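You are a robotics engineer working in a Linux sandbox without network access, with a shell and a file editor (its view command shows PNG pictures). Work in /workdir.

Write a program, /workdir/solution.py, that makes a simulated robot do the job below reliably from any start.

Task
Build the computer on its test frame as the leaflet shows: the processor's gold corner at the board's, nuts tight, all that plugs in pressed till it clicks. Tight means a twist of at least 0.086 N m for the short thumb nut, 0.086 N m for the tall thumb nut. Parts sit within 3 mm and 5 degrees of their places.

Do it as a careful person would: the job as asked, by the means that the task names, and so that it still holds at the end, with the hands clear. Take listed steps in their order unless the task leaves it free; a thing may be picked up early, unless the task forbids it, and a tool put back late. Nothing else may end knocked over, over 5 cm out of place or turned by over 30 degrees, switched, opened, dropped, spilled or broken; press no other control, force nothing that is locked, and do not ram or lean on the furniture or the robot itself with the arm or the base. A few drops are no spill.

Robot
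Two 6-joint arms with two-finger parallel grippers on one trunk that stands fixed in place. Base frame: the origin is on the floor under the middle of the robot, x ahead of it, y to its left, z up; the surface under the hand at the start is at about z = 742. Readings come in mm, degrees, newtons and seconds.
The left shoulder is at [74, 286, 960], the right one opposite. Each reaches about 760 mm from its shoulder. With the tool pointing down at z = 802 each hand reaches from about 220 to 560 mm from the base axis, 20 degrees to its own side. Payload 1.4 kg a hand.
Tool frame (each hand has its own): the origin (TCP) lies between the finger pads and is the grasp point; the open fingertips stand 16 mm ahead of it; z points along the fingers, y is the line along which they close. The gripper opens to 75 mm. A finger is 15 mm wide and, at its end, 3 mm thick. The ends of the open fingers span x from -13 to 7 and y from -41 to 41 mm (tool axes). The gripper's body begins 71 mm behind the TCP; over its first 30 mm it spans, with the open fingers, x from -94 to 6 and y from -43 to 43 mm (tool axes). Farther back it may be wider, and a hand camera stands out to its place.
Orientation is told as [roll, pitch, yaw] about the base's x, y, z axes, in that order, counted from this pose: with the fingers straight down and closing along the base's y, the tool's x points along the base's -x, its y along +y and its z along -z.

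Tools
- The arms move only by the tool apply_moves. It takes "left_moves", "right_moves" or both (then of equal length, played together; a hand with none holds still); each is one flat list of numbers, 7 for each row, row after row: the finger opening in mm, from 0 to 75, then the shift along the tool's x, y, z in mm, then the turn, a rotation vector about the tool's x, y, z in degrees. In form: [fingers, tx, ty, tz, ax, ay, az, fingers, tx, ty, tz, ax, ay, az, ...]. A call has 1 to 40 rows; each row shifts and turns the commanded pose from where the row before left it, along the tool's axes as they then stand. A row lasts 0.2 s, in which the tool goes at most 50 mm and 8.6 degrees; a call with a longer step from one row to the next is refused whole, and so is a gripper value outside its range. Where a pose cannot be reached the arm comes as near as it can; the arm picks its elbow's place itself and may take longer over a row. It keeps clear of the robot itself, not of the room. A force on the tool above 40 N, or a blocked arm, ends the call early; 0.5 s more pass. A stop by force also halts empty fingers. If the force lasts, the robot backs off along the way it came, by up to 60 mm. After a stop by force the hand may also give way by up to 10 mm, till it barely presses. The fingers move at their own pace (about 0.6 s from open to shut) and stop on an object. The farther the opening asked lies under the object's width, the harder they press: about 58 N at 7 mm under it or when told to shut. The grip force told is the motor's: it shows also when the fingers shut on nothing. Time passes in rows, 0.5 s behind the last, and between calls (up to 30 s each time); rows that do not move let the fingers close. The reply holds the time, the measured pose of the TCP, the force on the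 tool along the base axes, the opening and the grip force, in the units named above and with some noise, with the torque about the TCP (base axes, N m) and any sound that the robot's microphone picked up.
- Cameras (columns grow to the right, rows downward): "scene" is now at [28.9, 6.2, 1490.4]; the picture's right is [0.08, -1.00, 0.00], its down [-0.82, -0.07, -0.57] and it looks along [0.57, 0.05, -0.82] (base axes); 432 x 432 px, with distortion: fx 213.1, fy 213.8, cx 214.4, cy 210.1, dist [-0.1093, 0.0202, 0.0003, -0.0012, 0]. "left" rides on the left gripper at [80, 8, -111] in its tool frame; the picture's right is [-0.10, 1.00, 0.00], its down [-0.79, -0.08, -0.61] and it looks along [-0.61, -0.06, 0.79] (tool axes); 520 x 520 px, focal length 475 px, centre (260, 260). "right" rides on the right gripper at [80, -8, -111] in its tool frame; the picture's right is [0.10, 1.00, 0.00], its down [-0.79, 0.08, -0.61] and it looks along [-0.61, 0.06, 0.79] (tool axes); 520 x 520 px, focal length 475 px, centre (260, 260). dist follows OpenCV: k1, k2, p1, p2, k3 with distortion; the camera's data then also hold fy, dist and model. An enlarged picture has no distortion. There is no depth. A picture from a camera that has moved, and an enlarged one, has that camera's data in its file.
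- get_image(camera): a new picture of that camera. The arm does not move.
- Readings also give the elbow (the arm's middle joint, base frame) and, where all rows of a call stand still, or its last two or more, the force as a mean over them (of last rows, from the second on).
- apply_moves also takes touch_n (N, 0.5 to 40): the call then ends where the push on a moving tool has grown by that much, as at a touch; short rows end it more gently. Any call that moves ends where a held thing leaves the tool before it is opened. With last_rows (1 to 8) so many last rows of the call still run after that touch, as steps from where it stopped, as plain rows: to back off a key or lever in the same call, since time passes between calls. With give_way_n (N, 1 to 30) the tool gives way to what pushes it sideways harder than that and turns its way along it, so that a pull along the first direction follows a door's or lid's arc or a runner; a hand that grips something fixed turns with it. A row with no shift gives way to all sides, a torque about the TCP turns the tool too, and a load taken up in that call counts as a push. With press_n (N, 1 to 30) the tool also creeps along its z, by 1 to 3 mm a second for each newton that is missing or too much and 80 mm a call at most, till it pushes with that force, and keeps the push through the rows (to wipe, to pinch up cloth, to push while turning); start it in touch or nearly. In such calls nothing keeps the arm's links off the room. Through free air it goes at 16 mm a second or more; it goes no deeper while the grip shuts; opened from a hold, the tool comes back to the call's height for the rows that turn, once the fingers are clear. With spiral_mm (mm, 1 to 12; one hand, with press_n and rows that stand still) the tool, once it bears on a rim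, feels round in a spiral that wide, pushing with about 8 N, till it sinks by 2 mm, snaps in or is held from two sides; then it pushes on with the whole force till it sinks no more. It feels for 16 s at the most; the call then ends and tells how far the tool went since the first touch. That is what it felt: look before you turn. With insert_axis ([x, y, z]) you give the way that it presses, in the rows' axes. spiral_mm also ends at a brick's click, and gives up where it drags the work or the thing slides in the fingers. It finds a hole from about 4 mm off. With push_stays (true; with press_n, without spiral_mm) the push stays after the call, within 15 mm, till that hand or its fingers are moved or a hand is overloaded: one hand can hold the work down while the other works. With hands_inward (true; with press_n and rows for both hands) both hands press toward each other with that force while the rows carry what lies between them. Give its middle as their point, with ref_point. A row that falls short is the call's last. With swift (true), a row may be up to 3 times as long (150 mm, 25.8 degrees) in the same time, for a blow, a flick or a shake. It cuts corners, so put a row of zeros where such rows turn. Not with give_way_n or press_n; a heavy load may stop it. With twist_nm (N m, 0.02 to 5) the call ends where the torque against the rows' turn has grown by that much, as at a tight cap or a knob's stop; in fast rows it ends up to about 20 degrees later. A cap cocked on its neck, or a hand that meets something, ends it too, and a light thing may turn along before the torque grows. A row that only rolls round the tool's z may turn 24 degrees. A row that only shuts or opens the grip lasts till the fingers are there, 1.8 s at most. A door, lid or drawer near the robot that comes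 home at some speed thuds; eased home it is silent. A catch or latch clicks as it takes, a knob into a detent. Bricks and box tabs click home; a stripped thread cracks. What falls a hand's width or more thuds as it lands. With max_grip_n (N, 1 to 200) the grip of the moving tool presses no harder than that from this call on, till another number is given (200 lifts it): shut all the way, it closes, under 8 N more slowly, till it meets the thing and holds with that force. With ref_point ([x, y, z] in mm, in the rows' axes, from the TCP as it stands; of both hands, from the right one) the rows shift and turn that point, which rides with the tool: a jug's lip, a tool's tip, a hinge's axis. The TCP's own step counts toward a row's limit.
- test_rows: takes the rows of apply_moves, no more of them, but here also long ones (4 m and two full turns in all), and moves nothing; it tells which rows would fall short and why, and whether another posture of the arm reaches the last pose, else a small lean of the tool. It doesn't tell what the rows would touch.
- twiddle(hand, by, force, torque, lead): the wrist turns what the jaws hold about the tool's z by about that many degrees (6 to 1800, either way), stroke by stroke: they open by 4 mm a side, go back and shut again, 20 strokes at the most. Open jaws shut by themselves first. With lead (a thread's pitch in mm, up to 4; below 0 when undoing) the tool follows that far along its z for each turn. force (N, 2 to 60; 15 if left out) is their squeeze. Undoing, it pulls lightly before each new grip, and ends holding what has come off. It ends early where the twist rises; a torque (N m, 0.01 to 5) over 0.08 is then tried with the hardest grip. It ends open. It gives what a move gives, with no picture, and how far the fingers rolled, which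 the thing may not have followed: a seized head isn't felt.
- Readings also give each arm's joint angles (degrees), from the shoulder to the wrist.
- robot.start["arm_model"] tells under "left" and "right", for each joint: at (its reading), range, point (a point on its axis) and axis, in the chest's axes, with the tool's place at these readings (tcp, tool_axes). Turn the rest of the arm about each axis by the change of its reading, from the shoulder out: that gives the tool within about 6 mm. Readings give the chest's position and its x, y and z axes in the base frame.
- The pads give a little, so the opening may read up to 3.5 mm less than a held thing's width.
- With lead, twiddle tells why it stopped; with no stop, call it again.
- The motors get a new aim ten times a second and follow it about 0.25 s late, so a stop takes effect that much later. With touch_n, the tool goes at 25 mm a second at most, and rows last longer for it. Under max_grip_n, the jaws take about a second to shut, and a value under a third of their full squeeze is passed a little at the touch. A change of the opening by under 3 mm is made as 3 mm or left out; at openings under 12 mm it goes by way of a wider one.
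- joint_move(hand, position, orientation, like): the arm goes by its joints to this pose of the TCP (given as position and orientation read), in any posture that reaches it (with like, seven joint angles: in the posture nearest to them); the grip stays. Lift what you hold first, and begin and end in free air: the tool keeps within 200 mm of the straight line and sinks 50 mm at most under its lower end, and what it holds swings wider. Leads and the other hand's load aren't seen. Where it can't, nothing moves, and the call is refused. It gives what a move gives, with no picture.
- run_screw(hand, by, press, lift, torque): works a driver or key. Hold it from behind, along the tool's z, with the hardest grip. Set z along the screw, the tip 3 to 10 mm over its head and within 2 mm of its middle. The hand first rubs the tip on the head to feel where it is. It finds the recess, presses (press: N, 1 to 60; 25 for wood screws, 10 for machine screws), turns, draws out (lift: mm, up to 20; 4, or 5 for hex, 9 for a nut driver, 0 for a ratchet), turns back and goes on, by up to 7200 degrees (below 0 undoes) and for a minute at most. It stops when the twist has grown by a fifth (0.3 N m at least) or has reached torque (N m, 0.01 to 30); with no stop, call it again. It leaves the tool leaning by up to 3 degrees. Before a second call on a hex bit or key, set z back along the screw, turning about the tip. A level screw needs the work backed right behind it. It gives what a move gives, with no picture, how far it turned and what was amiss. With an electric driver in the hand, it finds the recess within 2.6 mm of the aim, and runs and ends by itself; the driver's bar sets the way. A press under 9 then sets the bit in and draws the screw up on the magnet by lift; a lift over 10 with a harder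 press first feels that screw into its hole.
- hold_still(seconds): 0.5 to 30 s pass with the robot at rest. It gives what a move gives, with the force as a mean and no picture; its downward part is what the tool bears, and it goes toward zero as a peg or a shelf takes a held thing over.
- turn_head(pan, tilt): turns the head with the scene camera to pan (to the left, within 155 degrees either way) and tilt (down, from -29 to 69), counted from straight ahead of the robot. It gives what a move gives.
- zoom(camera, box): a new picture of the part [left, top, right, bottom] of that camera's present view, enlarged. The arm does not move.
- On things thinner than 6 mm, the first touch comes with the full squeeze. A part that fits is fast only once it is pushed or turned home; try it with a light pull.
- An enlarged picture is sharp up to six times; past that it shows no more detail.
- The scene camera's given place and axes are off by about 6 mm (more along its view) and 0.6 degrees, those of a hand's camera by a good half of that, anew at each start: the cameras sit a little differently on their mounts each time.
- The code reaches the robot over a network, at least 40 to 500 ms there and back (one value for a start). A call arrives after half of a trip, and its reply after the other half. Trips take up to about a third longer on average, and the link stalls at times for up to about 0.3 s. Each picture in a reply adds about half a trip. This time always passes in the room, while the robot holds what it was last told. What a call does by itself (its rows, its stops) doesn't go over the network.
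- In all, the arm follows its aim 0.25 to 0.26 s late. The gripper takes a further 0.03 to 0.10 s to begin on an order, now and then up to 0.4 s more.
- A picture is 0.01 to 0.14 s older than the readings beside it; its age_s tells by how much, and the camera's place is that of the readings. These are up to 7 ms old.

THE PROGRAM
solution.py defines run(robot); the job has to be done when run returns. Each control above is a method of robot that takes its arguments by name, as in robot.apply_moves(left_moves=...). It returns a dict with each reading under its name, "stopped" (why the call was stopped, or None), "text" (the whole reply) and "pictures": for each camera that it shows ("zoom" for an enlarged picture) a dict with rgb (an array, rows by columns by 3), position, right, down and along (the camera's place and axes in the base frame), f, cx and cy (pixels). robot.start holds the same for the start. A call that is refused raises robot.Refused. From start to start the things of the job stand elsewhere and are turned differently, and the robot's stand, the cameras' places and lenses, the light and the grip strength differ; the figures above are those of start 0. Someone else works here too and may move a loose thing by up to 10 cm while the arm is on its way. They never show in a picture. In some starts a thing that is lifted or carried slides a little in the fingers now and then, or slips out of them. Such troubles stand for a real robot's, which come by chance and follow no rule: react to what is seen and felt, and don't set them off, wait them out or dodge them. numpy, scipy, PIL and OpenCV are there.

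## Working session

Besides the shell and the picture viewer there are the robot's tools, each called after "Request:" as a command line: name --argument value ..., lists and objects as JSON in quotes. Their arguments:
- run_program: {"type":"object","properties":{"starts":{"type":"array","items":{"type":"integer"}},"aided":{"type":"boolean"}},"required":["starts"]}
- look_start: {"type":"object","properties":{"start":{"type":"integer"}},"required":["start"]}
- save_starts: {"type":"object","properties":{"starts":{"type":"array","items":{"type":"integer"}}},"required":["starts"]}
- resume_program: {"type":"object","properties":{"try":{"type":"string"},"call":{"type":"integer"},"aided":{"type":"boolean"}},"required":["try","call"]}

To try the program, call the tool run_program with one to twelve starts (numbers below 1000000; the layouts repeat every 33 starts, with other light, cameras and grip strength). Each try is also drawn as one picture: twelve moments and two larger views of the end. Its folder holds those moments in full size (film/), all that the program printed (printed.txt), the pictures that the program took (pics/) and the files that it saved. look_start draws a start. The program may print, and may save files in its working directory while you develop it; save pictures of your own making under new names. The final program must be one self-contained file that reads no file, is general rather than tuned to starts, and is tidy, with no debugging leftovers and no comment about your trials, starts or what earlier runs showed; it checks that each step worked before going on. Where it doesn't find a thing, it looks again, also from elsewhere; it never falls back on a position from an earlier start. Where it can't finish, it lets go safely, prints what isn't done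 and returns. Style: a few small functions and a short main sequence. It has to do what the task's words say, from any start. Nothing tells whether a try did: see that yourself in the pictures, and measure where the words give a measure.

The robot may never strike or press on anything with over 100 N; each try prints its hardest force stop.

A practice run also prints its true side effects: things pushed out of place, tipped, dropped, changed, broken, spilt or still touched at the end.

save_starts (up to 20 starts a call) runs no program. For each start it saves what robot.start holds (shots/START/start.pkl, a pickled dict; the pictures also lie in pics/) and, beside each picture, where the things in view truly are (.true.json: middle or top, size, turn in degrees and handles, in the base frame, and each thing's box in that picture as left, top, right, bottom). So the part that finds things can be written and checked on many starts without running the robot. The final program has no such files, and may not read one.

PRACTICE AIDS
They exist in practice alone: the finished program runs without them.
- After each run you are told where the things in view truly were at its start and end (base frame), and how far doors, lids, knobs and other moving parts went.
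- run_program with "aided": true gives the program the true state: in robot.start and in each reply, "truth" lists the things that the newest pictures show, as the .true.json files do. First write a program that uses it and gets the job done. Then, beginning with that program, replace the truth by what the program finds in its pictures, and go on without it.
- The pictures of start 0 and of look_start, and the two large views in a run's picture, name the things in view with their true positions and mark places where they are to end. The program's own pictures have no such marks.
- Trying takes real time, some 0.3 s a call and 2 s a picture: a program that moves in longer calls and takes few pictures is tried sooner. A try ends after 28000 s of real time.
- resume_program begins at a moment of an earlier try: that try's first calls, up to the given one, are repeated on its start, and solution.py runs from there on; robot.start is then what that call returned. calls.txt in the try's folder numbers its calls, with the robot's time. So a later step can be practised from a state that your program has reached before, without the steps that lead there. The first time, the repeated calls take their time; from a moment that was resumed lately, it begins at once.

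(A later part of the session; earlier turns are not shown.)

```bash
cd /workdir && cat src/80_skills.py src/90_main.py
```

```text
# ---------------------------------------------------------------- taking parts, passing them on and setting them down

def only(bench, arm):
    """Gets the other arm out of this one's way."""
    for other in bench.arms:
        if other is not arm:
            other.park()


def outlooks(arm, points, heights, offsets, pitches):
    """Tool poses in which the arm's camera faces some points: the poses, their costs and the lines of sight."""
    poses = np.array([shift(*points.mean(0)) @ turn(z=yaw) @ turn(x=sway) @ turn(y=pitch) @ OVER @ shift(-ahead, 0, -back)
                      for yaw in range(0, 360, 15) for sway in (-30, 0, 30) for pitch in pitches for ahead, back in offsets])
    cost = reach_cost(arm, shift(z=-20) @ poses, heights, [75])
    poses, cost = poses[np.isfinite(cost)], cost[np.isfinite(cost)]
    eyes = (poses @ arm.camera.local)[:, :3, 3] - points.mean(0)
    sight = points[:, None] + unit(eyes)[:, None, None] * np.arange(12, 200, 4)[:, None]
    return poses, cost + 4 * (heights.at(sight, 2) > sight[..., 2]).any(2).mean(1), eyes, sight


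def viewpoints(bench, point, count, offsets=((10, 70), (-10, 130))):
    """An arm and tool poses from which its camera sees a point, from well different sides."""
    heights, found = bench.heights(*bench.arms), []
    for arm in bench.arms:
        poses, cost, eyes, _ = outlooks(arm, (point + 4 * Z)[None], heights, offsets, (-40, -20, 0, 20))
        if len(poses):
            cost, total, chosen = cost + norm(eyes, axis=1) / 60 + 3 * (.7 - unit(eyes)[:, 2]).clip(0), 0, []
            for _ in range(count):
                total, chosen = total + cost.min(), chosen + [poses[cost.argmin()]]
                cost = cost + 12 * (unit(eyes) @ unit(eyes[cost.argmin()]) - .4).clip(0)
            found.append((total, arm, chosen))
    if not found:
        raise Trouble('no hand can look there')
    return min(found, key=lambda f: f[0])[1:]


def post_watcher(bench, part, pose):
    """Sends the free hand to where it sees a held part at this pose from the side. Gives the arms that can then see it."""
    arm, tool = part.parent, pose @ inv(part.local)
    other, points = next(other for other in bench.arms if other is not arm), apply(pose, part.kind.dots)
    points = points[np.argsort(points[:, 2])[np.linspace(0, len(points) // 2, 10).astype(int)]]
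    poses, cost, eyes, sight = outlooks(other, points, bench.heights(part, *bench.arms), ((-70, 150), (-110, 220), (-160, 290)), (-45, -30, -15, 0))
    hidden = np.any([distance_to(solids, apply(inv(at), sight)) < 2 for solids, at in gripper(tool, arm.gap)], (0, 3))
    cost += 4 * hidden.mean(1) + norm(eyes, axis=1) / 200 + 4 * (unit(eyes) @ unit((tool @ arm.camera.local)[:3, 3] - points.mean(0))) ** 2
    other.opening = 75
    for k in np.argsort(cost)[:40]:
        way = np.array([other.pose_at(joints) for joints in other.route(poses[k])[::-3]])
        if apart((arm.shoulder, tool), (other.shoulder, way)).min() > 190 and clearance(tool[None], 75, way, 75, 7).min() > 45:
            note('  watcher', cost[k], eyes[k])
            other.travel(poses[k])
            bench.look(other)
            return other, arm
    return arm,


def inspect(bench, part):
    """Looks at a stray part from two sides and finds anew how it lies. Tells whether it is there."""
    middle, size, views = part.middle(), norm(np.ptp(part.kind.points, axis=0)), []
    arm, poses = viewpoints(bench, middle, 2)
    only(bench, arm)
    arm.opening = 75
    for pose in poses:
        arm.travel(pose)
        bench.look(arm)
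        views.append(bench.picture(arm, middle + (size / 2 + 18) * np.r_[np.eye(3), -np.eye(3)]))
    if not spot(bench, part, views, middle, 18):
        return False
    part.stray = False
    return bool(bench.world.observe(views[-1], arm.camera, part))


def find(bench, part):
    """Makes sure where a stray part is: where it was, else wherever the head or a hand sees it."""
    if part.solids and inspect(bench, part):
        return
    part.solids = None
    for arm in bench.arms:
        arm.park()
    view = bench.overview()
    bench.orient(view, bench.head)
    if spot(bench, part, [view]) and inspect(bench, part):
        return
    x, y, z = bench.table.place()
    points = grid(x + 70, x + MAT_DEPTH, y - MAT_WIDTH + 90, y, 160, z)
    for point in sorted(points, key=lambda point: norm(point - part.middle())):
        arm, poses = viewpoints(bench, point, 1, ((-50, 190), (-75, 240)))
        only(bench, arm)
        arm.opening = 75
        arm.travel(poses[0])
        if spot(bench, part, [bench.look(arm)], point, 150) and inspect(bench, part):
            return
    raise Trouble(f'the {part.name} is not in sight')


def close_on(bench, part, hold):
    """Shuts the fingers on a part, which from then on moves with the hand."""
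    arm = hold.arm
    arm.grip(0)
    if not hold.width - 3.6 < arm.gap < hold.width + 1.5 or arm.gap < 1:
        part.stray = not isinstance(part.parent, Arm)
        raise Trouble(f'the fingers missed the {part.name}')
    part.hand_to(arm)
    part.loosen((.3, 2, .3, 3, 1, 3), arm.pose(), arm.place())
    bench.world.impose(part, arm, arm.pose() @ inv(hold.tool), (50, .15, 50, .4, 50, .4), arm.pose() @ shift(z=8))
    arm.load = part


def take(bench, part, hold):
    """Picks a part up."""
    arm = hold.arm

    def grasp(height):
        return shift(z=height) @ part.pose() @ hold.tool

    only(bench, arm)
    arm.opening = opening_for(hold.width)
    tips = np.concatenate(hand_dots(arm.opening)[:2])
    above = 3 - bench.heights(*bench.arms).headroom(grasp(0)[None], tips, 6)[0].clip(max=0)
    arm.travel(grasp(above + 25))
    bench.look(arm)
    if not bench.examine(arm, part):
        part.stray = True
        raise Trouble(f'the {part.name} is not where it was')
    arm.glide(grasp(above))
    bench.examine(arm, part)
    arm.reach(grasp(above), 2.5)
    arm.glide(grasp(0), free=False)
    bench.examine(arm, part)
    arm.reach(grasp(0), 1.5, free=False)
    note('  grasp off', step_to(grasp(0), arm.pose()))
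    close_on(bench, part, hold)
    before = jacobian(arm.side, arm.joints) @ arm.bias
    arm.lift(45)
    note('  sag', jacobian(arm.side, arm.joints) @ arm.bias - before, jacobian(arm.side, arm.joints) @ arm.lead(Z, part.middle()) * 10)


def pass_on(bench, part, hold, meeting):
    """Passes a part from the hand that holds it to the other."""
    giver, taker = part.parent, hold.arm
    giver.travel(meeting @ inv(part.local))
    bench.examine(giver, part)
    taker.opening = opening_for(hold.width)
    taker.travel(part.pose() @ hold.tool @ shift(z=-100))
    for back in (45, 22, 0):
        taker.glide(part.pose() @ hold.tool @ shift(z=-back), free=back > 0)
        bench.examine(taker, part)
        bench.examine(giver, part)
    taker.reach(part.pose() @ hold.tool, 1.5, free=False)
    note("  pass off", step_to(part.pose() @ hold.tool, taker.pose()))
    close_on(bench, part, hold)
    giver.load = None
    giver.grip(opening_for(giver.gap + 1))
    giver.glide(giver.pose() @ shift(z=-100))
    giver.park()


def let_go(bench, part, parent):
    """Opens the hand without a push on the part, which stays on the parent, and draws the hand up."""
    arm = part.parent
    arm.push(arm.pose(), -Z, part.place())
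    part.hand_to(parent)
    part.loosen((.7, .7, .7, 1.5, 1.5, 1.5))
    arm.load = None
    arm.grip(opening_for(arm.gap + 1))
    arm.lift(50)


def set_down(bench, part, pose):
    arm = part.parent
    arm.travel(shift(z=25) @ pose @ inv(part.local))
    bench.look(arm)
    bench.examine(arm, part)
    arm.glide(shift(z=6) @ pose @ inv(part.local))
    arm.land([shift(z=-1) @ pose @ inv(part.local)], 2, part.middle())
    let_go(bench, part, None)
    part.loosen((2, 2, 1, 3, 3, 3))
    part.stray = not bench.examine(arm, part)


def fetch(bench, part, way):
    take(bench, part, way.holds[0])
    if way.meeting is not None:
        pass_on(bench, part, way.holds[1], way.meeting)


def clear_away(bench, part, move):
    """Sets a part down out of the way of the frame."""
    find(bench, part)
    part.level()
    planner = Planner(bench, part)
    rests = planner.rests([shift(*k * move) @ bench.frame.pose() for k in (.25, .5, .75, 1)])
    way = min((planner.direct(part.pose(), rest) for rest in rests), key=lambda way: way.cost, default=Way(np.inf))
    if not np.isfinite(way.cost):
        raise Trouble(f'there is no place for the {part.name}')
    fetch(bench, part, way)
    set_down(bench, part, way.goal)


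def draw_frame(bench, move):
    """Draws the frame over the mat with both hands, pulling the harder the more it lags."""
    frame, pair = bench.frame, handles(bench, move)
    note('handles', move, [(h.width, h.tool[:3, 3], round(180 - tilt_of(h.tool))) for h in pair])
    for arm, tool, width in pair:
        arm.opening = opening_for(width + 2)
        arm.travel(shift(z=45) @ frame.pose() @ tool)
        bench.look(arm)
        arm.glide(shift(z=20) @ frame.pose() @ tool)
        bench.look(arm)
        arm.reach(frame.pose() @ tool, 2, free=False)
    for arm in bench.arms:
        arm.grip(0)
    if not all(width - 4.5 < arm.gap < width + 2 for arm, _, width in pair):
        raise Trouble('the fingers missed the frame')
    starts, pulls = [arm.pose() for arm in bench.arms], [6 * unit(move) for _ in pair]
    for part in np.r_[np.linspace(0, 1, int(norm(move) / 20) + 2)[1:], 1, 1]:
        targets = [shift(*part * move) @ start for start in starts]
        bench.play({arm: np.linspace(arm.aim, arm.joints_at(target) + arm.bias + arm.lead(pull, apply(arm.pose(), TIP * Z)), 5)[1:]
                    for arm, target, pull in zip(bench.arms, targets, pulls)})
        lags = [(apply(target, TIP * Z) - apply(arm.pose(), TIP * Z)) * [1, 1, 0] for arm, target in zip(bench.arms, targets)]
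        pulls = [(pull + .05 * lag).clip(-13, 13) for pull, lag in zip(pulls, lags)]
        note('  lag', *lags, *pulls)
        if part == 1 and max(map(norm, lags)) < 5:
            break
    before, after = (np.array([apply(pose, TIP * Z) for pose in poses]) for poses in (starts, [arm.pose() for arm in bench.arms]))
    angle = np.degrees(np.arcsin(np.cross(unit(before[1] - before[0]), unit(after[1] - after[0]))[2]))
    frame.local = about(before.mean(0), np.r_[(after - before).mean(0)[:2], 0, 0, 0, angle]) @ frame.local
    frame.loosen((3, 3, .2, .05, .05, 1.5))
    for arm, _, width in pair:
        arm.push(arm.pose(), 0 * Z, None)
        arm.grip(opening_for(width + 2))
    for arm in bench.arms:
        arm.lift(60)
        bench.look(arm)


def bring_frame_near(bench):
    move = best_move(bench)
    if move.any():
        for part in bench.parts:
            if part.solids and not part.parent and swept(bench, part, move[None])[0]:
                clear_away(bench, part, move)
        draw_frame(bench, move)


# ---------------------------------------------------------------- fitting parts

def insert(bench, part, parent, seat):
    """Lowers a held part into the mouth of its seat and, if it is one that plugs in, presses it till it clicks."""
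    arm, entry = part.parent, part.kind.entry

    def tool(height):
        return parent.pose() @ shift(z=height) @ seat @ inv(part.local)

    def offset():
        return step_to(seat, inv(parent.pose()) @ part.pose())

    def watch():
        for watcher in watchers:
            bench.examine(watcher, part, apply(parent.pose() @ seat, grid(-25, 26, -25, 26, 50)))
        note('  off', offset())

    arm.travel(tool(entry + 20))
    bench.look(arm)
    watchers = post_watcher(bench, part, parent.pose() @ shift(z=entry + 4) @ seat)
    watch()
    for attempt in range(12):
        if attempt % 3 == 0:
            arm.glide(tool(entry + 5))
            watch()
            arm.reach(tool(entry + 3), 2.5)
        aside = apply(turn(z=137.5 * attempt), .3 * attempt ** .5 * X)
        over, under = (shift(*aside) @ tool(entry + height) for height in (2.5, -1.5))
        arm.land([over, over, under], 3, apply(part.pose(), 0 * Z))
        note('  pecked', offset())
        part.loosen((.2, .1, .3, .2, .7, .2), arm.pose(), arm.place())
        parent.loosen((.2, .2, 0, 0, 0, .05))
        watch()
        if offset()[2] < entry - 1.5:
            break
    else:
        raise Trouble(f'the {part.name} did not go into its seat')
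    if part.kind in (BOARD, SHORT_NUT, TALL_NUT, PROCESSOR):
        return watchers
    for force in (5, 10, 15, 20, 25, 30):
        reply = arm.push(tool(0), -force * Z, part.place())
        note('  pressed', force, offset(), arm.force)
        if 'snap' in reply['text']:
            break
    arm.push(arm.pose(), -Z, part.place())
    part.unsettle()
    watch()
    return watchers


def strokes_for(bench, part, pose):
    """An arm and the poses of its tool, against the nut's seat, through the best stroke that turns the nut clockwise."""
    heights, found = bench.heights(part, *bench.arms), []
    tools = np.array([shift(z=part.kind.points[:, 2].max() - 7 + TIP) @ turn(z=-a) @ OVER for a in np.arange(0, 360, 7.5)])
    for arm in bench.arms:
        cost = reach_cost(arm, pose @ tools, heights, [27])
        for count, first in itertools.product((6, 9, 13, 17, 21, 25), range(len(tools))):
            chosen = (first + np.arange(count)) % len(tools)
            found.append((cost[chosen].max() + 30 / count, arm, tools[chosen]))
    cost, arm, tools = min(found, key=lambda f: f[0])
    note('  tighten', cost, arm.side, len(tools))
    if not np.isfinite(cost):
        raise Trouble(f'no hand can turn the {part.name}')
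    return arm, tools


def tighten(bench, part, parent, seat):
    """Turns a nut down on its post, stroke by stroke, until it is so tight that the fingers slip on it."""
    arm, tools = strokes_for(bench, part, parent.pose() @ seat)

    def stroke(count, **stop):
        poses = parent.pose() @ seat @ tools[:count]
        arm.reach(poses[0], 1.5, free=False)
        arm.grip(0, max_grip_n=45)
        if not 12 < arm.gap < 18:
            raise Trouble(f'the fingers missed the {part.name}')
        reply = bench.play({arm: arm.steps(arm.led(arm.joints_at(poses[1:])))}, 'torque grew', **stop)
        turned = np.argmin([norm(step_to(pose, arm.pose())) for pose in poses])
        note('  stroke', turned, step_to(poses[turned], arm.pose())[:3])
        arm.grip(27, max_grip_n=200)
        arm.move(arm.joints_at(poses[turned::-1]), free=False)
        return reply['stopped']

    only(bench, arm)
    arm.opening = 27
    arm.travel(shift(z=30) @ parent.pose() @ seat @ tools[0])
    bench.look(arm)
    arm.glide(shift(z=14) @ parent.pose() @ seat @ tools[0])
    for count in range(480 // len(tools)):
        if count % 4 == 0:
            bench.look(arm)
        if stroke(len(tools), twist_nm=.1) and not stroke(7) and stroke(6, twist_nm=.1):
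            part.settle(parent, seat, (.3, .3, 1.5, .5, .5, .5))
            return arm.lift(40)
    raise Trouble(f'the {part.name} does not get tight')


# ---------------------------------------------------------------- the job

def bring(bench, part, goal):
    """Gets a part into a hand that can take it to the goal. Gives the goal, turned as suits that hand."""
    for _ in range(4):
        if part.stray:
            find(bench, part)
        part.level()
        way = Planner(bench, part).first_leg(goal)
        note('way', [(h.arm.side, h.width, h.tool[:3, 3], round(180 - tilt_of(part.pose() @ h.tool))) for h in way.holds], way.cost, way.goal[:3, 3])
        fetch(bench, part, way)
        if norm(way.goal[:3, 3] - goal[:3, 3]) < 1:
            return way.goal
        set_down(bench, part, way.goal)
    raise Trouble(f'the {part.name} does not come to hand')


def mount(bench, part, parent, seat):
    """One step of the leaflet."""
    if not part.fitted:
        goal = parent.pose() @ seat
        turned = seat @ inv(goal) @ bring(bench, part, goal)
        watchers = insert(bench, part, parent, turned)
        let_go(bench, part, parent)
        for watcher in watchers:
            bench.examine(watcher, part, apply(parent.pose() @ seat, grid(-25, 26, -25, 26, 50)))
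        note('  seated', step_to(turned, part.local))
        part.fitted = True
    if part.kind in (SHORT_NUT, TALL_NUT):
        tighten(bench, part, parent, seat)


def put_aside(bench, part):
    """Sets down a part that is in a hand."""
    arm, planner = part.parent, Planner(bench, part)
    poses = np.array([pose for rest in planner.rests() for pose in rest @ part.kind.turns])
    cost = reach_cost(arm, poses @ inv(part.local), planner.heights, [opening_for(arm.gap + 1)])
    if not np.isfinite(cost.min()):
        raise Trouble(f'there is no place for the {part.name}')
    only(bench, arm)
    set_down(bench, part, poses[cost.argmin()])


def recover(bench):
    """After some trouble, gets both hands free and empty."""
    for arm in bench.arms:
        part = arm.load
        if part and (arm.gap < 1 or part.parent is not arm):
            if part.parent is arm:
                part.hand_to(None)
                part.solids, part.stray = None, True
            arm.load = None
        if not arm.load:
            arm.grip(max(opening_for(arm.gap + 1), arm.opening), max_grip_n=200)
        if arm.place()[2] < 900:
            arm.lift(40)
    for arm in bench.arms:
        if arm.load:
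            put_aside(bench, arm.load)


def persist(action, bench, *arguments):
    """Does something, and tries again after trouble."""
    for attempt in range(4):
        try:
            if attempt:
                recover(bench)
            return action(bench, *arguments)
        except Trouble as trouble:
            note('TROUBLE', trouble)
            last = trouble
    raise last
```

```bash
cd /workdir && cat exp/dev.py exp/r3.py exp/build.py exp/tr.sh exp/sum.py exp/show.py; ls exp; nproc; free -g
```

```text
# ================= development shim (not part of the final program)
import pickle, time, traceback, base64, zlib, io, sys
np.set_printoptions(precision=1, suppress=True, linewidth=250)
class DEV: calls=0; seen=[]; trace=open('trace.txt','w'); now=0; truth={}; bench=None
def note(*a):
    print('%d t%.0f'%(DEV.calls,DEV.now),*[round(x,2) if isinstance(x,float) else x for x in a],file=DEV.trace,flush=True)
_call=Bench.call
def _logged(self,name,**k):
    DEV.calls+=1; r=_call(self,name,**k); DEV.now=r.get('time_s',DEV.now)
    if 'left_position' in r:
        extra=[l for l in r['text'].split('\n') if l and not l.startswith(('time_s','left_','right_','chest','head'))]
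        arms=[a for a in self.arms if a.side+'_moves' in k or k.get('hand')==a.side]
        note('   .',name[:5],*['%s n%d p%s F%s g%.1f d%s'%(a.side[0],len(k.get(a.side+'_moves',[]))//7,a.place(),a.force,a.gap,a.aim-a.joints) if 0 else '%s n%d p%s F%s g%.1f'%(a.side[0],len(k.get(a.side+'_moves',[]))//7,a.place(),a.force,a.gap) for a in arms],*extra)
    for t in r.get('truth') or []: DEV.truth.setdefault(t['name'],[]).append((DEV.calls,t))
    return r
Bench.call=_logged
_picture=Bench.picture
def _pic(self,*a,**k):
    v=_picture(self,*a,**k); v.call=DEV.calls; return v
Bench.picture=_pic
_observe=World.observe
def _obs(self,view,camera,thing,*a,**k):
    things=[thing]
    before=inv(camera.pose())@things[0].pose(); t=time.time(); s=_observe(self,view,camera,thing,*a,**k)
    after=inv(camera.pose())@things[0].pose(); step=step_to(camera.pose()@before,camera.pose()@after)
    note('   ~',getattr(view,'call',0),things[0].name,s if s is None else round(float(s),2),step,'%.1fs'%(time.time()-t))
    DEV.seen.append(dict(call=getattr(view,'call',0),name=things[0].name,support=s,camera=camera.pose(),poses=[(t.name,t.pose()) for t in self.things if t.solids],hands=[(t.pose(),t.gap) for t in self.things if isinstance(t,Hand)],pose=things[0].pose()))
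    return s
World.observe=_obs
def save_state(bench,tag):
    th=bench.world.things; ix={id(t):i for i,t in enumerate(th)}
    st=dict(calls=DEV.calls,doubt=bench.world.doubt,lenses={n:{k:v for k,v in l.items() if k!='rgb'} for n,l in bench.lenses.items()},
        things=[{k:(('T',ix[id(v)]) if isinstance(v,Thing) else v) for k,v in vars(t).items() if k not in('world','bench','kind','solids','states')}|{'has':bool(t.solids)} for t in th],
        extra={k:v for k,v in vars(bench).items() if isinstance(v,(int,float,str,bool))})
    pickle.dump(st,open('state_%s.pkl'%tag,'wb')); note('STATE',tag)
def restore_state(robot,st):
    robot.start.setdefault('pictures',{}); bench=Bench(robot); th=bench.world.things; bench.lenses=st['lenses']; bench.world.doubt=st['doubt'].copy(); DEV.calls=st['calls']; vars(bench).update(st['extra'])
    shapes={'table':TABLE,'frame':FRAME,'left tray':LEFT_TRAY,'right tray':RIGHT_TRAY,'chest':CHEST}
    for t,d in zip(th,st['things']):
        for k,v in d.items():
            if k=='has': t.solids=(t.kind.solids if isinstance(t,Part) else shapes[t.name]) if v else None
            else: setattr(t,k,th[v[1]] if isinstance(v,tuple) and v[0]=='T' else v)
    return bench
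def finish():
    pickle.dump(dict(seen=DEV.seen,truth=DEV.truth),open('seen.pkl','wb'))
SKIP=globals().get('SKIP',())
def run(robot):
    try:
        if STATE: bench=restore_state(robot,STATE); first=int(TAG)
        else:
            bench=Bench(robot); survey(bench); save_state(bench,'s'); first=0
            persist(bring_frame_near,bench)
        for i,(kind,on_board,seat) in list(enumerate(STEPS))[first:]:
            note('STEP',i,kind.name); save_state(bench,str(i))
            part=next(p for p in bench.parts if p.kind is kind and not p.fitted)
            try: persist(mount,bench,part,bench.board if on_board else bench.frame,seat)
            except Trouble as e:
                note('FAILED',i,e); print(i,str(e)[:70])
                if i==0: break
                recover(bench); part.fitted=True
            finish()
        for arm in bench.arms: arm.park()
    except Exception:
        print(traceback.format_exc()[-400:])
    finish()
# build.py script.py [run tag]  -> solution.py (dev build; with a saved state embedded for resume)
import sys,glob,base64,zlib,pickle
s=''.join(open(f).read() for f in sorted(glob.glob('/workdir/src/[0-9]*.py')))
if len(sys.argv)>1:
    s+=open('/workdir/exp/dev.py').read()+'\nSTATE=None\n'
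    if len(sys.argv)>2:
        raw=open(f'/workdir/runs/{sys.argv[2]}/state_{sys.argv[3]}.pkl','rb').read(); print('resume at call',pickle.loads(raw)['calls'])
        s+='STATE=pickle.loads(zlib.decompress(base64.b64decode(%r))); TAG=%r\n'%(base64.b64encode(zlib.compress(raw)).decode(),sys.argv[3])
    s+=open(sys.argv[1]).read()
compile(s,'solution.py','exec'); open('/workdir/solution.py','w').write(s)
# tr.sh run [from] [to] [level]   level 0: notes only, 1: + moves, 2: + fits
awk -v a=${2:-0} -v b=${3:-99999} -v l=${4:-0} '$1>=a && $1<=b { if ($3=="~" && l<2 && !($0 ~ / 0\.0 \[/ && l==1)) next; if ($3=="." && l<1 && $0 !~ /stop|ound|reach|twid/) next; print }' /workdir/runs/$1/trace.txt | sed -e "s/ [a-z]* joints allow[^]]*]//g; s/\[ */[/g; s/  */ /g; s/\. / /g; s/\.\]/]/g; s/ \]/]/g; s/-0 /0 /g; s/ apply//; s/np\.[a-z]*64//g" | cut -c1-${W:-200}
# sum.py run... : one line per run: steps with pecks, snap force, troubles
import sys,re
for run in sys.argv[1:]:
    out=[]; 
    for l in open(f'/workdir/runs/{run}/trace.txt'):
        w=l.split()
        if len(w)<3: continue
        if w[2]=='STEP': out.append([w[3]+':'+(w[4][:4] if w[4] not in('short','tall') else w[4][0]+'n')+'@'+w[0]]); p=0
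        elif not out: out.append(['start'])
        if w[2]=='way': out[-1].append(''.join(x[0] for x in re.findall(r"'(left|right)'",l)))
        if w[2]=='pecked': out[-1].append('.')
        if w[2]=='pressed': f=w[3]; out[-1].append('!' if f=='30' else '')
        if 'heard' in l:
            h=l.split('heard:')[1].strip(); out[-1].append('<%s>'%h.replace(' ',''))
        if w[2]=='TROUBLE':
            t=' '.join(w[3:]); key=next((v for k,v in (('left the tool','SLIP'),('not where','NW'),('not in sight','NS'),('did not go','NOGO'),('missed','MISS'),('out of reach','REACH'),('no place','NOPL'),('no way','NOWAY'),('caught','CAUGHT'),('force','FORCE'),('tight','TIGHT'),('click','NOCLICK'),('not sit','NOSIT')) if k in t),t[:30])
            out[-1].append(' %s@%s '%(key,w[0]))
    print(run,' | '.join(o[0]+' '+''.join(o[1:]) for o in out).replace('  ',' ')+'\n')
# show.py run cols size call[n] ...   (n = no marks)
exec(open('/workdir/exp/v.py').read())
run,cols,size=sys.argv[1],int(sys.argv[2]),int(sys.argv[3])
if os.path.exists('/tmp/m.png'): os.remove('/tmp/m.png')
def one(c):
    r=run
    if ':' in c: r,c=c.split(':')
    return shot(r,int(c.rstrip('n')),size=size,marks=not c.endswith('n'))
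sheet([one(c) for c in sys.argv[4:]],cols)
base.py
build.py
dev.py
e1.py
e2.py
e3.py
e4.py
e5.py
e6.py
ed.py
fake.py
fing.pkl
lay0.pkl
lay1.pkl
lay10.pkl
lay11.pkl
lay2.pkl
lay3.pkl
lay4.pkl
lay5.pkl
lay6.pkl
lay7.pkl
lay8.pkl
lay9.pkl
ltray.pkl
mod1.py
mod2.py
par.sh
poses.pkl
r1.py
r2.py
r3.py
r4.py
r5.py
rtray.pkl
scam.pkl
show.py
sum.py
t_plan.py
t_survey.py
t_survey.sh
te.py
tr.sh
tt.py
u.py
v.py
2
               total        used        free      shared  buff/cache   available
Mem:               3           0           3           0           0           3
Swap:              0           0           0
```

```bash
cd /workdir && cat exp/v.py exp/te.py exp/tt.py exp/fake.py exp/ed.py; ls runs; ls runs/021_start0 | head -40
```

```text
# offline helpers on top of the src files
import sys,pickle,glob,time,json,os
sys.path.insert(0,'/workdir/exp')
for _f in sorted(glob.glob('/workdir/src/[1-8]*.py')): exec(compile(open(_f).read(),_f,'exec'))
np.set_printoptions(precision=2,suppress=True,linewidth=200)
def load(run): return pickle.load(open(f'/workdir/runs/{run}/log.pkl','rb'))
def start(s): return pickle.load(open(f'/workdir/shots/{s}/start.pkl','rb'))
def pose_rpy(p,o):
    M=shift(*p); M[:3,:3]=Rotation.from_euler('xyz',o,degrees=True).as_matrix()@np.diag([-1.,1,-1]); return M
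def logviews(run):
    out=[]
    for i,e in enumerate(load(run)):
        if e['name'] in('get_image','zoom') and e['args']['camera']!='scene':
            v=View(list(e['r']['pictures'].values())[0]); v.side=e['args']['camera']; s=e['state']; v.raw=list(e['r']['pictures'].values())[0]['rgb']
            v.gap=s[v.side+'_finger_gap']; v.q=np.array(s[v.side+'_joint angles'])[[0,1,3,4,5,6]]; v.i=i; v.zoomed=e['name']=='zoom'; v.run=run
            v.key=(run,out[-1].key[1] if v.zoomed else i); out.append(v)
    return out
def synth(v,scene,step=1):
    u=np.stack(np.meshgrid(np.arange(0,v.size[0],step),np.arange(0,v.size[1],step)),-1).astype(float)
    return cast(v,scene,u.reshape(-1,2))[2].reshape(u.shape[0],-1,3).clip(0,255).astype(np.uint8)
def draw(v,bodies,others=(),k=2,flip=True,crop=None,gamma=.75,spacing=4,size=None):
    im=getattr(v,'raw',v.rgb); im=(255*(np.float32(im)/255)**gamma).astype(np.uint8)[...,::-1]
    p=v.project(outline(v,bodies,others,spacing)[0])[0] if bodies else np.zeros((0,2))
    x0,y0,w=0,0,int(v.size[0])
    if crop is not None:
        c,w=crop; x0,y0=[int(np.clip(a-w/2,0,n-w)) for a,n in zip(c,v.size)]
    if size: k=size/w
    im=np.ascontiguousarray(im[y0:y0+w,x0:x0+w]); im=cv2.resize(im,(int(round(im.shape[1]*k)),int(round(im.shape[0]*k))),interpolation=cv2.INTER_CUBIC)
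    for q in (p-[x0,y0]+.5)*k-.5: cv2.circle(im,tuple(int(a*16) for a in q),12,(255,0,255),-1,cv2.LINE_AA,4)
    return np.ascontiguousarray(im[::-1,::-1]) if flip else im
def sheet(ims,cols,path='/tmp/m.png'):
    ims=list(ims)
    while len(ims)%cols: ims.append(ims[0]*0)
    cv2.imwrite(path,np.vstack([np.hstack(ims[i:i+cols]) for i in range(0,len(ims),cols)]))
class Light:
    def __init__(s,points,colour): s.points=np.array(points,float); s.colour=colour
    def moved(s,pose): return Light(apply(pose,s.points),s.colour)
def light(build,*a):
    global Solid
    keep,Solid=Solid,Light
    try: return build(*a)
    finally: Solid=keep
def adjust(build,P,sig,views,bodies_of,group_of,group_pose,group_sig,reaches=(6,4,3,3),others_of=lambda v:[],spacing=5):
    """build(P)->dict name->solids; bodies_of(v)->[(name,pose)] in the group frame; v.pose = group_pose[g] @ v.base"""
    names=[k for k in P if sig(k)>0]; P0=dict(P); P=dict(P); G=sorted(set(map(group_of,views))); n=len(names); tot={g:np.zeros(6) for g in G}
    for reach in reaches:
        M=build(P); pts={k:np.concatenate([s.points for s in m]) for k,m in M.items()}
        D={k:np.zeros(p.shape+(n,)) for k,p in pts.items()}; E={}
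        for j,nm in enumerate(names):
            for k,m in light(build,{**P,nm:P[nm]+.01}).items(): D[k][...,j]=(np.concatenate([s.points for s in m])-pts[k])/.01
        for k,m in M.items(): E[k]=np.concatenate([s.edges+o for s,o in zip(m,np.cumsum([0]+[len(s.points) for s in m]))])
        data=[]
        for v in views:
            g=group_of(v); v.pose=group_pose[g]@v.base; bl=bodies_of(v)
            for bi,(k,pose) in enumerate(bl):
                p,nr,col,kn=outline(v,[(M[k],pose)],[(M[a],b) for j,(a,b) in enumerate(bl) if j!=bi]+others_of(v),spacing)
                if len(p)<3: continue
                l=apply(inv(pose),p); A,B=pts[k][E[k][:,0]],pts[k][E[k][:,1]]; d=B-A
                t=(((l[:,None]-A)*d).sum(2)/(d*d).sum(1)).clip(0,1); e=norm(A+t[...,None]*d-l[:,None],axis=2).argmin(1); t=t[np.arange(len(e)),e][:,None,None]
                dp=(1-t)*D[k][E[k][e,0]]+t*D[k][E[k][e,1]]
                s=slopes(v,p,nr,v.pose[:3,3]); off,q=edge_evidence(v,v.project(p)[0],nr,col,kn,reach)
                data.append((G.index(g),np.c_[np.einsum('ni,nij->nj',s[:,:3]@pose[:3,:3],dp),-s],off,q))
        x=np.zeros(n+6*len(G)); pr=np.r_[[1/sig(k)**2 for k in names],np.tile(1/np.square(group_sig),len(G))]; x0=np.r_[[P[k]-P0[k] for k in names],np.concatenate([tot[g] for g in G])]
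        for width in np.geomspace(reach*.6,1,5):
            H=np.diag(pr); b=-pr*x0; sup=[]
            for gi,J,off,q in data:
                ix=np.r_[:n,n+6*gi:n+6*gi+6]; w=q/(1+((off-(J@x[ix])[:,None])/width)**2)**2; be=w.argmax(1); r=np.arange(len(be)); w=w[r,be]
                W=J.T*w/(width**2*max(2,len(w)/80)); H[np.ix_(ix,ix)]+=W@J; b[ix]+=W@off[r,be]; sup.append(w)
            x=np.linalg.solve(H,b)
        for j,k in enumerate(names): P[k]+=x[j]
        done=set()
        for v in views:
            g=group_of(v)
            if g in done: continue
            done.add(g); i=G.index(g); s=x[n+6*i:n+6*i+6]; group_pose[g]=about(v.pose[:3,3],s)@group_pose[g]; tot[g]+=s
        print('support %.3f'%np.concatenate(sup).mean(),end=' ')
    for v in views: v.pose=group_pose[group_of(v)]@v.base
    sd=np.sqrt(np.diag(inv(H))[:n]); print('\n'+' '.join('%s=%.2f(%.2f)'%(k,P[k],s) for k,s in zip(names,sd)))
    return P,tot
def rectify(views,M,xr,yr,s,grid=20,z=0):
    Xg,Yg=np.meshgrid(np.arange(xr[0],xr[1],1/s),np.arange(yr[1],yr[0],-1/s)); P=apply(M,np.stack([Xg,Yg,Xg*0+z],-1)); st=[]
    for v in views:
        u,d=v.project(P); m=v.shows(u)&(d>30)&(d<450)
        if hasattr(v,'hand'):
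            k=cv2.dilate((synth(v,v.hand,4)[...,0]>0).astype(np.uint8),np.ones((7,7))); m&=read_at(k,u/4)==0
        im=read_at(v.rgb,u); im[~m]=np.nan; st.append(im)
    import warnings; warnings.simplefilter('ignore'); can=np.nan_to_num(np.nanmedian(st,0)).astype(np.uint8)[...,::-1].copy()
    for x in np.arange(np.ceil(xr[0]/grid)*grid,xr[1],grid):
        cv2.putText(can,'%d'%x,(int((x-xr[0])*s)-10,12),0,.4,(0,0,255),1)
        for y in np.arange(np.ceil(yr[0]/grid)*grid,yr[1],grid): cv2.circle(can,(int(round((x-xr[0])*s)),int(round((yr[1]-y)*s))),1,(255,0,255),-1)
    for y in np.arange(np.ceil(yr[0]/grid)*grid,yr[1],grid): cv2.putText(can,'%d'%y,(0,int((yr[1]-y)*s)+4),0,.4,(0,0,255),1)
    return can
def plot(series,w=900,h=170,title=''):
    im=np.full((h,w,3),255,np.uint8); series=[np.asarray(s,float) for s in series]; lo,hi=min(s.min() for s in series),max(s.max() for s in series); n=max(map(len,series))
    for s,c in zip(series,[(200,0,0),(0,0,220),(0,150,0),(0,0,0),(200,0,200),(0,160,200)]):
        p=np.c_[40+np.arange(len(s))*(w-45)/max(n-1,1),h-8-(s-lo)/(hi-lo+1e-9)*(h-16)]; cv2.polylines(im,[np.int32(p*16)],False,c,1,cv2.LINE_AA,4)
    cv2.putText(im,'%.1f %s'%(hi,title),(0,14),0,.45,(0,0,0),1); cv2.putText(im,'%.1f'%lo,(0,h-4),0,.45,(0,0,0),1); im[-1]=150; return im
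def seen(run): return pickle.load(open(f'/workdir/runs/{run}/seen.pkl','rb'))
SHAPES={k.name:k.solids for k,_,_ in STEPS}|{'table':TABLE,'frame':FRAME,'left tray':LEFT_TRAY,'right tray':RIGHT_TRAY,'chest':CHEST}
def viewat(run,call):
    C=[int(l.split()[0]) for l in open(f'/workdir/runs/{run}/calls.txt') if l.split()[-1] in('zoom','get_image')]
    F=sorted(glob.glob(f'/workdir/runs/{run}/pics/*.png'),key=lambda f:int(os.path.basename(f).split('_')[0]))
    call=max(c for c in C if c<=call); f=F[C.index(call)-len(C)]; j=json.load(open(f[:-4]+'.json')); j=j.get('camera',j) if isinstance(j.get('camera'),dict) else j
    rgb=cv2.imread(f)[...,::-1]; v=View({**j,'rgb':rgb}); v.raw=rgb; return v
def shot(run,call,names=None,size=520,crop=None,marks=True):
    call=max(int(l.split()[0]) for l in open(f"/workdir/runs/{run}/calls.txt") if l.split()[-1] in("zoom","get_image") and int(l.split()[0])<=call); v=viewat(run,call); e=[e for e in seen(run)['seen'] if e['call']==call]
    if not e or not marks: return draw(v,[],size=size,crop=crop)
    e=e[-1]; v.pose=e['camera']; hands=[b for P,g in e['hands'] for b in gripper(P,g)]
    B=[(SHAPES[n],P) for n,P in e['poses'] if n not in('table','chest') and (names is None or n in names)]; O=[(SHAPES[n],P) for n,P in e['poses'] if names is not None and n not in names]
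    im=draw(v,B+(hands if names is None else []),O+(hands if names is not None else []),size=size,crop=crop,spacing=6); cv2.putText(im,str(call),(4,16),0,.55,(0,255,255),2); return im
# te.py run name from to : error of the estimate (est - truth) of a part's middle, less the board's
exec(open('/workdir/exp/v.py').read())
S=seen(sys.argv[1]); K={k.name:k for k,_,_ in STEPS}; out={}
def err(e,name):
    tn={'coin cell':'clock cell'}.get(name,name); ts=[t for c,t in S['truth'].get(tn,[]) if c==e['call']]
    if not ts: return None
    ps=[apply(P,K[name].middle) for n,P in e['poses'] if n==name]
    if name==e['name']: ps=[apply(e['pose'],K[name].middle)]
    return min((p-t['centre'] for p in ps for t in ts),key=norm)
b=np.zeros(3)
for e in S['seen']:
    x=err(e,'main board')
    if x is not None and e['name']=='main board': b=.7*b+.3*x
    if sys.argv[2] in e['name'] and int(sys.argv[3])<=e['call']<=int(sys.argv[4]):
        x=err(e,e['name'])
        if x is not None: out[e['call']]='%d s%.2f %s'%(e['call'],e['support'] or 0,np.round(x-b,1))
print(' | '.join(out.values()).replace('  ',' '),'board',b)
# tt.py run name from to : truth of a thing (changes only)
import sys,pickle,numpy as np
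T=pickle.load(open(f'/workdir/runs/{sys.argv[1]}/seen.pkl','rb'))['truth']; last=[]; out=[]
for n in T:
    if sys.argv[2] in n:
        for c,t in T[n]:
            s='%s y%d t%d'%([int(v) for v in t['centre']],t['yaw'],t['tilt'])
            if int(sys.argv[3])<=c<=int(sys.argv[4]) and s not in last[-2:]: out.append('%d:%s'%(c,s.replace(', ',','))); last.append(s)
print(' | '.join(out[:40]))
def truth(s):
    out={}
    for n in('scene','left','right'):
        for t in json.load(open(f'/workdir/shots/{s}/pics/000_{n}.true.json'))['things']:
            l=out.setdefault(t['name'],[])
            if not any(norm(np.array(t['centre'])-u['centre'])<3 for u in l): l.append(t)
    return out
def surveyed(s):
    R=pickle.load(open(f'/workdir/runs/006_start{s}/survey.pkl','rb')); pics=[r['pictures']['zoom'] for r in R[1:]]
    class Fake:
        start=globals()['start'](s)
        def turn_head(self,**k): return {}
        def get_image(self,camera): return R[0]
    b=Bench(Fake())
    for a in b.arms:
        a.take(shift(150,520*SIDE[a.side],1000)@turn(z=40*SIDE[a.side])@OVER); a.aim=a.joints
    def ov(): b.view=mosaic(pics,b.head.pose()); return b.view
    b.overview=ov; survey(b); return b
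def laid(s):
    L=pickle.load(open(f'/workdir/exp/lay{s}.pkl','rb'))
    class Fake: start=globals()['start'](s)
    b=Bench(Fake())
    for a in b.arms:
        a.take(shift(150,520*SIDE[a.side],1000)@turn(z=40*SIDE[a.side])@OVER); a.aim=a.joints
    for t,sol,P in zip((b.table,b.frame,*b.trays),(TABLE,FRAME,LEFT_TRAY,RIGHT_TRAY),(L['table'],L['frame'],*L['trays'])): t.solids=sol; t.local=P
    for i,(p,P) in enumerate(zip(b.parts,L['parts'])):
        if P is not None: p.put(None,P,(1,)*6,stray=i>=12)
    return b
def sub(f,*pairs):
    s=open('/workdir/src/'+f).read()
    for a,b in zip(pairs[::2],pairs[1::2]):
        assert a in s,(f,a); s=s.replace(a,b)
    open('/workdir/src/'+f,'w').write(s)
def between(f,a,b,new):
    s=open('/workdir/src/'+f).read(); i=s.index(a); j=s.index(b,i+1) if b else len(s)
    open('/workdir/src/'+f,'w').write(s[:i]+new+s[j:])
002_start1
003_start0
004_start0
005_start0
006_start0
006_start1
006_start10
006_start11
006_start2
006_start3
006_start4
006_start5
006_start6
006_start7
006_start8
006_start9
007_start0
008_start0
009_start2
010_start4
011_start4
012_start0
012_start4
013_start0
014_start0
014_start2
015_start0
015_start7
015_start9
016_start0
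016_start4
016_start7
017_start0
018_start0
019_start0
020_start0
021_start0
021_start4
021_start7
021_start9
calls.txt
film
film.png
pics
printed.txt
seen.pkl
solution.py
state_0.pkl
state_1.pkl
state_10.pkl
state_11.pkl
state_12.pkl
state_13.pkl
state_14.pkl
state_15.pkl
state_16.pkl
state_17.pkl
state_18.pkl
state_2.pkl
state_3.pkl
state_4.pkl
state_5.pkl
state_6.pkl
state_7.pkl
state_8.pkl
state_9.pkl
state_s.pkl
trace.txt
```

```bash
cd /workdir && python exp/sum.py 021_start0 021_start4 021_start7 021_start9; for s in 0 4 7 9; do tail -1 runs/021_start$s/calls.txt; done; ls -la --time-style=full-iso runs/021_start*/printed.txt runs/021_start*/solution.py | cut -c30-
```

```text
021_start0 start | 0:main@39 l.... | 1:sn@84 l. | 2:sn@223 lrl. MISS@344 SLIP@399 | 3:proc@428 l. | 4:beep@454 l NW@464 lr............ NOGO@580 rl...........! | 5:wire@685 l...<snap> | 6:coin@715 l<snap>.! | 7:memo@746 r.<snap> | 8:memo@782 r.<snap> | 9:finn@817 l.! | 10:tn@860 l. SLIP@1153 | 11:tn@1180 NS@1250 lr. | 12:cool@1424 r.<snap> | 13:grap@1465 r.! | 14:powe@1504 NS@1575 NS@1641 NS@1707 NS@1773 | 15:soli@1775 r.<snap> | 16:soli@1811 r.<snap> | 17:boot@1847 l.<snap> | 18:aeri@1876 r........ stopped in row 4 (right hand):@1934 NOPL@1937 NOPL@1938 NOPL@1939 

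021_start4 start | 0:main@73 l. | 1:sn@102 lr. | 2:sn@255 l. | 3:proc@368 l. | 4:beep@395 lr......<snap> | 5:wire@464 l..<snap> | 6:coin@503 l..! | 7:memo@545 r.<snap> | 8:memo@581 r.<snap> | 9:finn@617 NS@703 r.! | 10:tn@772 l. | 11:tn@1082 l.... | 12:cool@1210 r..<snap> | 13:grap@1253 r.! | 14:powe@1290 NS@1361 NS@1421 NS@1481 NS@1541 | 15:soli@1543 r.! | 16:soli@1582 r..<snap> | 17:boot@1620 l. REACH@1645 REACH@1646 REACH@1647 REACH@1648 

021_start7 start | 0:main@47 l. | 1:sn@76 lr MISS@93 lr..... | 2:sn@263 lr. MISS@401 MISS@417 | 3:proc@440 l SLIP@451 NS@504 NS@566 NS@628 | 4:beep@630 lr.<snap> | 5:wire@688 l.! | 6:coin@723 l............ NOGO@774 NOPL@776 NOPL@778 NOPL@780 

021_start9 start | 0:main@66 l. | 1:sn@96 lr... MISS@162 MISS@173 MISS@183 MISS@192 | 2:sn@195 l. | 3:proc@329 l MISS@337 NS@396 NS@454 NS@515 | 4:beep@517 lr.<snap> | 5:wire@573 l..<snap> | 6:coin@611 l.<snap> | 7:memo@648 r.<snap> | 8:memo@685 r.<snap> | 9:finn@720 NS@783 r SLIP@820 NS@879 NS@937 | 10:tn@939 lr. | 11:tn@1275 lr NW@1284 lr NW@1296 lr.... | 12:cool@1473 r.! | 13:grap@1509 r.! | 14:powe@1546 NS@1607 NS@1663 NS@1719 NS@1775 | 15:soli@1777 r SLIP@1791 NS@1838 NS@1884 NS@1930 | 16:soli@1932 r..<snap> | 17:boot@1970 l.<snap> | 18:aeri@2002 r<thudstoppedinrow12(righthand):theheldthingleftthetool;thecommandedposeisnowthemeasuredone> SLIP@2016 rl.<snap> | 19:aeri@2085 r NW@2089 NS@2186 NS@2270 NS@2352 

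1940 3876.1 s apply_moves
1649 3481.3 s apply_moves
781 1908.8 s apply_moves
2355 5117.4 s apply_moves
3 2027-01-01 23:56:53.608636309 +0000 runs/021_start0/printed.txt
5 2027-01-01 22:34:20.702723387 +0000 runs/021_start0/solution.py
4 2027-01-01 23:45:12.548606739 +0000 runs/021_start4/printed.txt
5 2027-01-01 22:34:20.594657610 +0000 runs/021_start4/solution.py
1 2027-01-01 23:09:04.548515297 +0000 runs/021_start7/printed.txt
5 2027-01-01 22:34:20.792495971 +0000 runs/021_start7/solution.py
6 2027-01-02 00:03:49.764653862 +0000 runs/021_start9/printed.txt
5 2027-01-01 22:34:20.504508335 +0000 runs/021_start9/solution.py
```

```bash
cd /workdir && W=160 bash exp/tr.sh 021_start0 1440 1510 0; python exp/show.py 021_start0 3 450 1460 1471 1483 1490 1497 1503
```

```text
1441 t2864 sag [1.2 0.4 -0.1 0.1 0.1 0.1] [18.4 -0.6 11.8 -0.8 -4.1 -0.2]
1443 t2869 watcher 3.26 [-66.9 286.9 80.3]
1447 t2876 off [-0.5 -6.5 23.9 -0.8 0.2 0]
1450 t2878 off [-0.9 -1.1 11.1 0 -0.2 0.4]
1451 t2882 pecked [-0.7 -2 1.1 -0.5 -0.1 0.1]
1453 t2882 off [0.1 0 1.4 -0.3 0 -0.1]
1454 t2885 pressed 5 [-0.5 -1 0.6 -0.2 0.1 0] [-1.5 -2.5 4.5]
1455 t2886 pressed 10 [-0.7 -2.1 0.1 -0.2 0.1 0.1] [1.6 1.4 11]
1456 t2888 pressed 15 [0.1 -2.1 -0.8 -0.4 -0.3 0.1] [-1.6 -1.3 15.1]
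1457 t2889 pressed 20 [0.6 -2.7 -2.5 -0.6 -0.1 0] [-0.5 0.1 19.1]
1460 t2890 off [-1.6 -0.7 0.2 0 0.2 -0]
1465 t2895 seated [-1.3 -0.9 0.9 0.1 0.3 -0.3]
1465 t2895 STEP 13 graphics card
1465 t2895 STATE 13
1465 t2895 way [('right', (14.5), array([0.2, -10.5, 68.5]), 40)] 2.66 [416.4 146.7 765.1]
1473 t2911 grasp off [0.3 -0.8 -1.1 0.5 -0.1 -0.1]
1475 t2914 sag [7.4 1.3 5.4 0 -1.5 0.1] [40.5 1.8 36.3 0.3 -10.2 -0.4]
1477 t2919 watcher 3.04 [-76.9 324.4 194.3]
1481 t2926 off [-1.7 -5.7 20.8 -0.2 0.1 1]
1484 t2930 off [-0.7 -1.2 12.3 0.1 -0.4 0.3]
1488 t2936 pecked [4.3 -1.7 -1.4 -0.7 -0.7 0]
1490 t2936 off [4.3 0.7 -0.5 -0.3 -0.7 0]
1491 t2939 pressed 5 [3.8 -0.5 -1 -0.2 -0.6 0.1] [1 2.9 4.6]
1492 t2940 pressed 10 [4.6 -1.5 -2.4 -0.5 -0.9 0.2] [0.7 2.8 8.7]
1493 t2942 pressed 15 [5 -2.5 -3.7 -0.5 -1.2 0.3] [-2.8 -3.9 12.3]
1494 t2943 pressed 20 [6 -3.1 -4.9 -0.8 -1.8 0.5] [-1.7 0.7 17.9]
1495 t2944 pressed 25 [7.5 -4.5 -6.3 -1.1 -1.9 0.5] [-4.4 -4.2 22.8]
1496 t2946 pressed 30 [11.1 -7.2 -14.1 -1.7 -2.7 0.6] [-4.2 -4.2 26]
1499 t2948 off [4.3 0.5 -0.9 0 -1.9 0.4]
1504 t2953 seated [4.1 0.3 -1.1 -0.1 -1.8 0.5]
1504 t2953 STEP 14 power supply
1504 t2953 STATE 14
```

View /tmp/m.png

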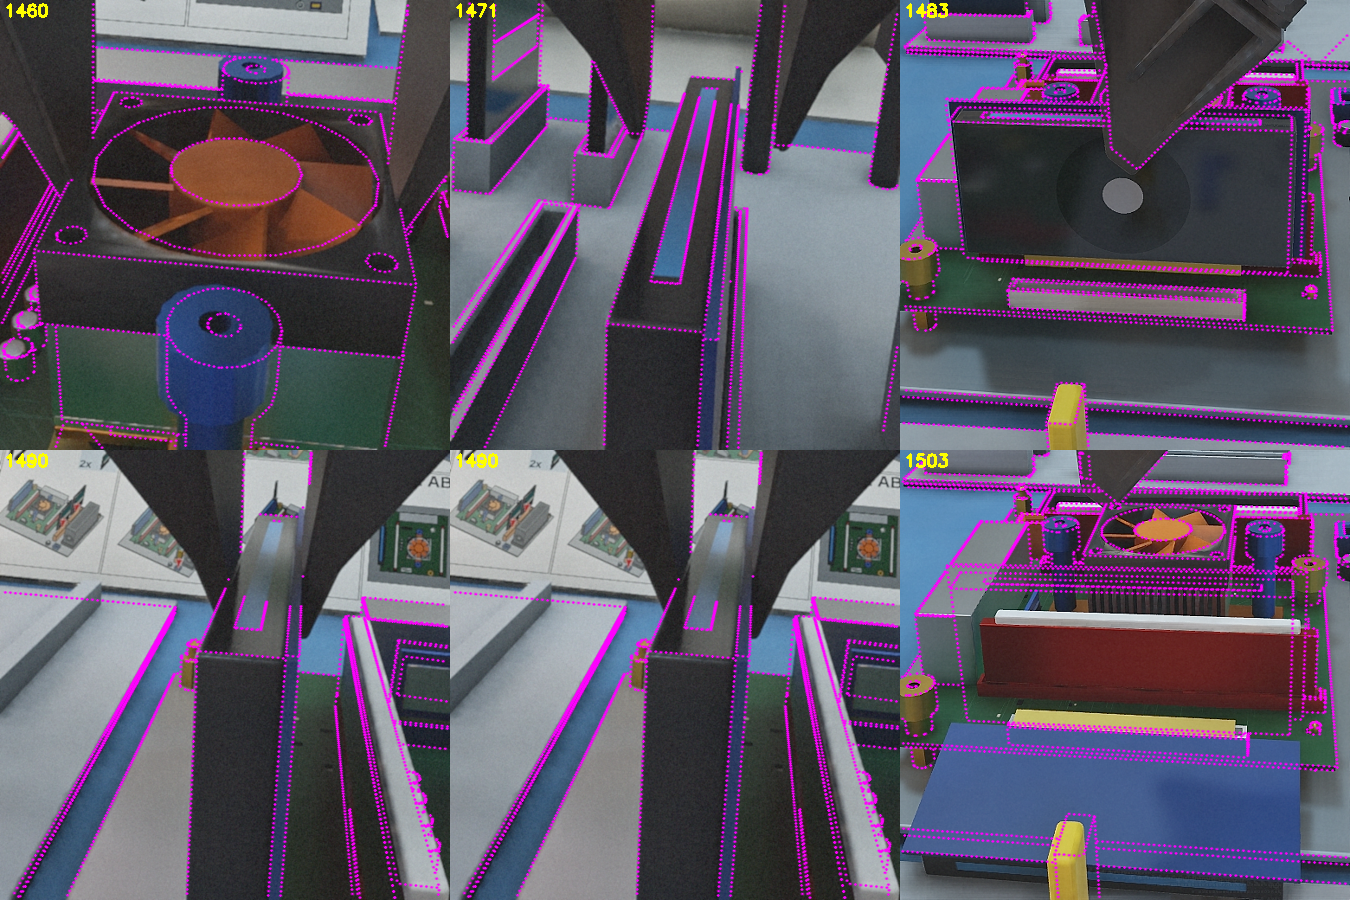

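```bash
cd /workdir && ls -la --time-style=full-iso runs/006_start*/printed.txt runs/006_start0/solution.py | awk '{print $7,$9}' | tr '\n' ' '; echo; tail -1 runs/006_start0/calls.txt; head -5 runs/021_start0/calls.txt; python - <<'E'
import re,collections
for run in ('021_start0','021_start4'):
    C=[l.split() for l in open(f'runs/{run}/calls.txt') if l.split()[0].isdigit()]
    tot=collections.Counter(); n=collections.Counter(); last=0
    for c in C:
        t=float(c[1]); tot[c[-1]]+=t-last; n[c[-1]]+=1; last=t
    obs=[float(l.split()[-1][:-1]) for l in open(f'runs/{run}/trace.txt') if l.split()[2:3]==['~']]
    rows=sum(int(m) for l in open(f'runs/{run}/trace.txt') for m in re.findall(r' n(\d+) p',l)[:1])
    print(run,dict(tot),dict(n),'observe',len(obs),sum(obs),'rows',rows)
    st=[(l.split()[3],l.split()[1]) for l in open(f'runs/{run}/trace.txt') if l.split()[2:3]==['STEP']]
    print(st)
E
```

```text
18:49:01.391247759 runs/006_start0/printed.txt 18:49:01.107484066 runs/006_start0/solution.py 18:48:30.350177107 runs/006_start1/printed.txt 18:49:02.351741236 runs/006_start10/printed.txt 18:48:46.565107404 runs/006_start11/printed.txt 18:48:30.231855867 runs/006_start2/printed.txt 18:48:30.079471633 runs/006_start3/printed.txt 18:48:46.439546885 runs/006_start4/printed.txt 18:48:29.905113838 runs/006_start5/printed.txt 18:49:02.409414987 runs/006_start6/printed.txt 18:48:47.264449285 runs/006_start7/printed.txt 18:49:03.065403596 runs/006_start8/printed.txt 18:48:46.217984166 runs/006_start9/printed.txt 
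11 5.9 s zoom
1 1.1 s turn_head
2 1.2 s get_image
3 6.8 s apply_moves
4 10.8 s apply_moves
5 10.9 s zoom
021_start0 {'turn_head': 1.1, 'get_image': 24.199999999997317, 'apply_moves': 3676.8000000000056, 'zoom': 173.99999999999704} {'turn_head': 1, 'get_image': 225, 'apply_moves': 1238, 'zoom': 476} observe 1396 228.20000000000002 rows 11319
[('0', 't77'), ('1', 't140'), ('2', 't528'), ('3', 't1021'), ('4', 't1058'), ('5', 't1419'), ('6', 't1470'), ('7', 't1522'), ('8', 't1577'), ('9', 't1630'), ('10', 't1706'), ('11', 't2228'), ('12', 't2834'), ('13', 't2895'), ('14', 't2953'), ('15', 't3643'), ('16', 't3691'), ('17', 't3742'), ('18', 't3794')]
021_start4 {'turn_head': 1.1, 'get_image': 21.300000000000104, 'apply_moves': 3336.0999999999995, 'zoom': 122.80000000000038} {'turn_head': 1, 'get_image': 204, 'apply_moves': 1064, 'zoom': 380} observe 1149 162.8 rows 10558
[('0', 't143'), ('1', 't186'), ('2', 't578'), ('3', 't891'), ('4', 't925'), ('5', 't1023'), ('6', 't1084'), ('7', 't1153'), ('8', 't1205'), ('9', 't1260'), ('10', 't1667'), ('11', 't2213'), ('12', 't2545'), ('13', 't2614'), ('14', 't2673'), ('15', 't3333'), ('16', 't3385'), ('17', 't3436')]
```

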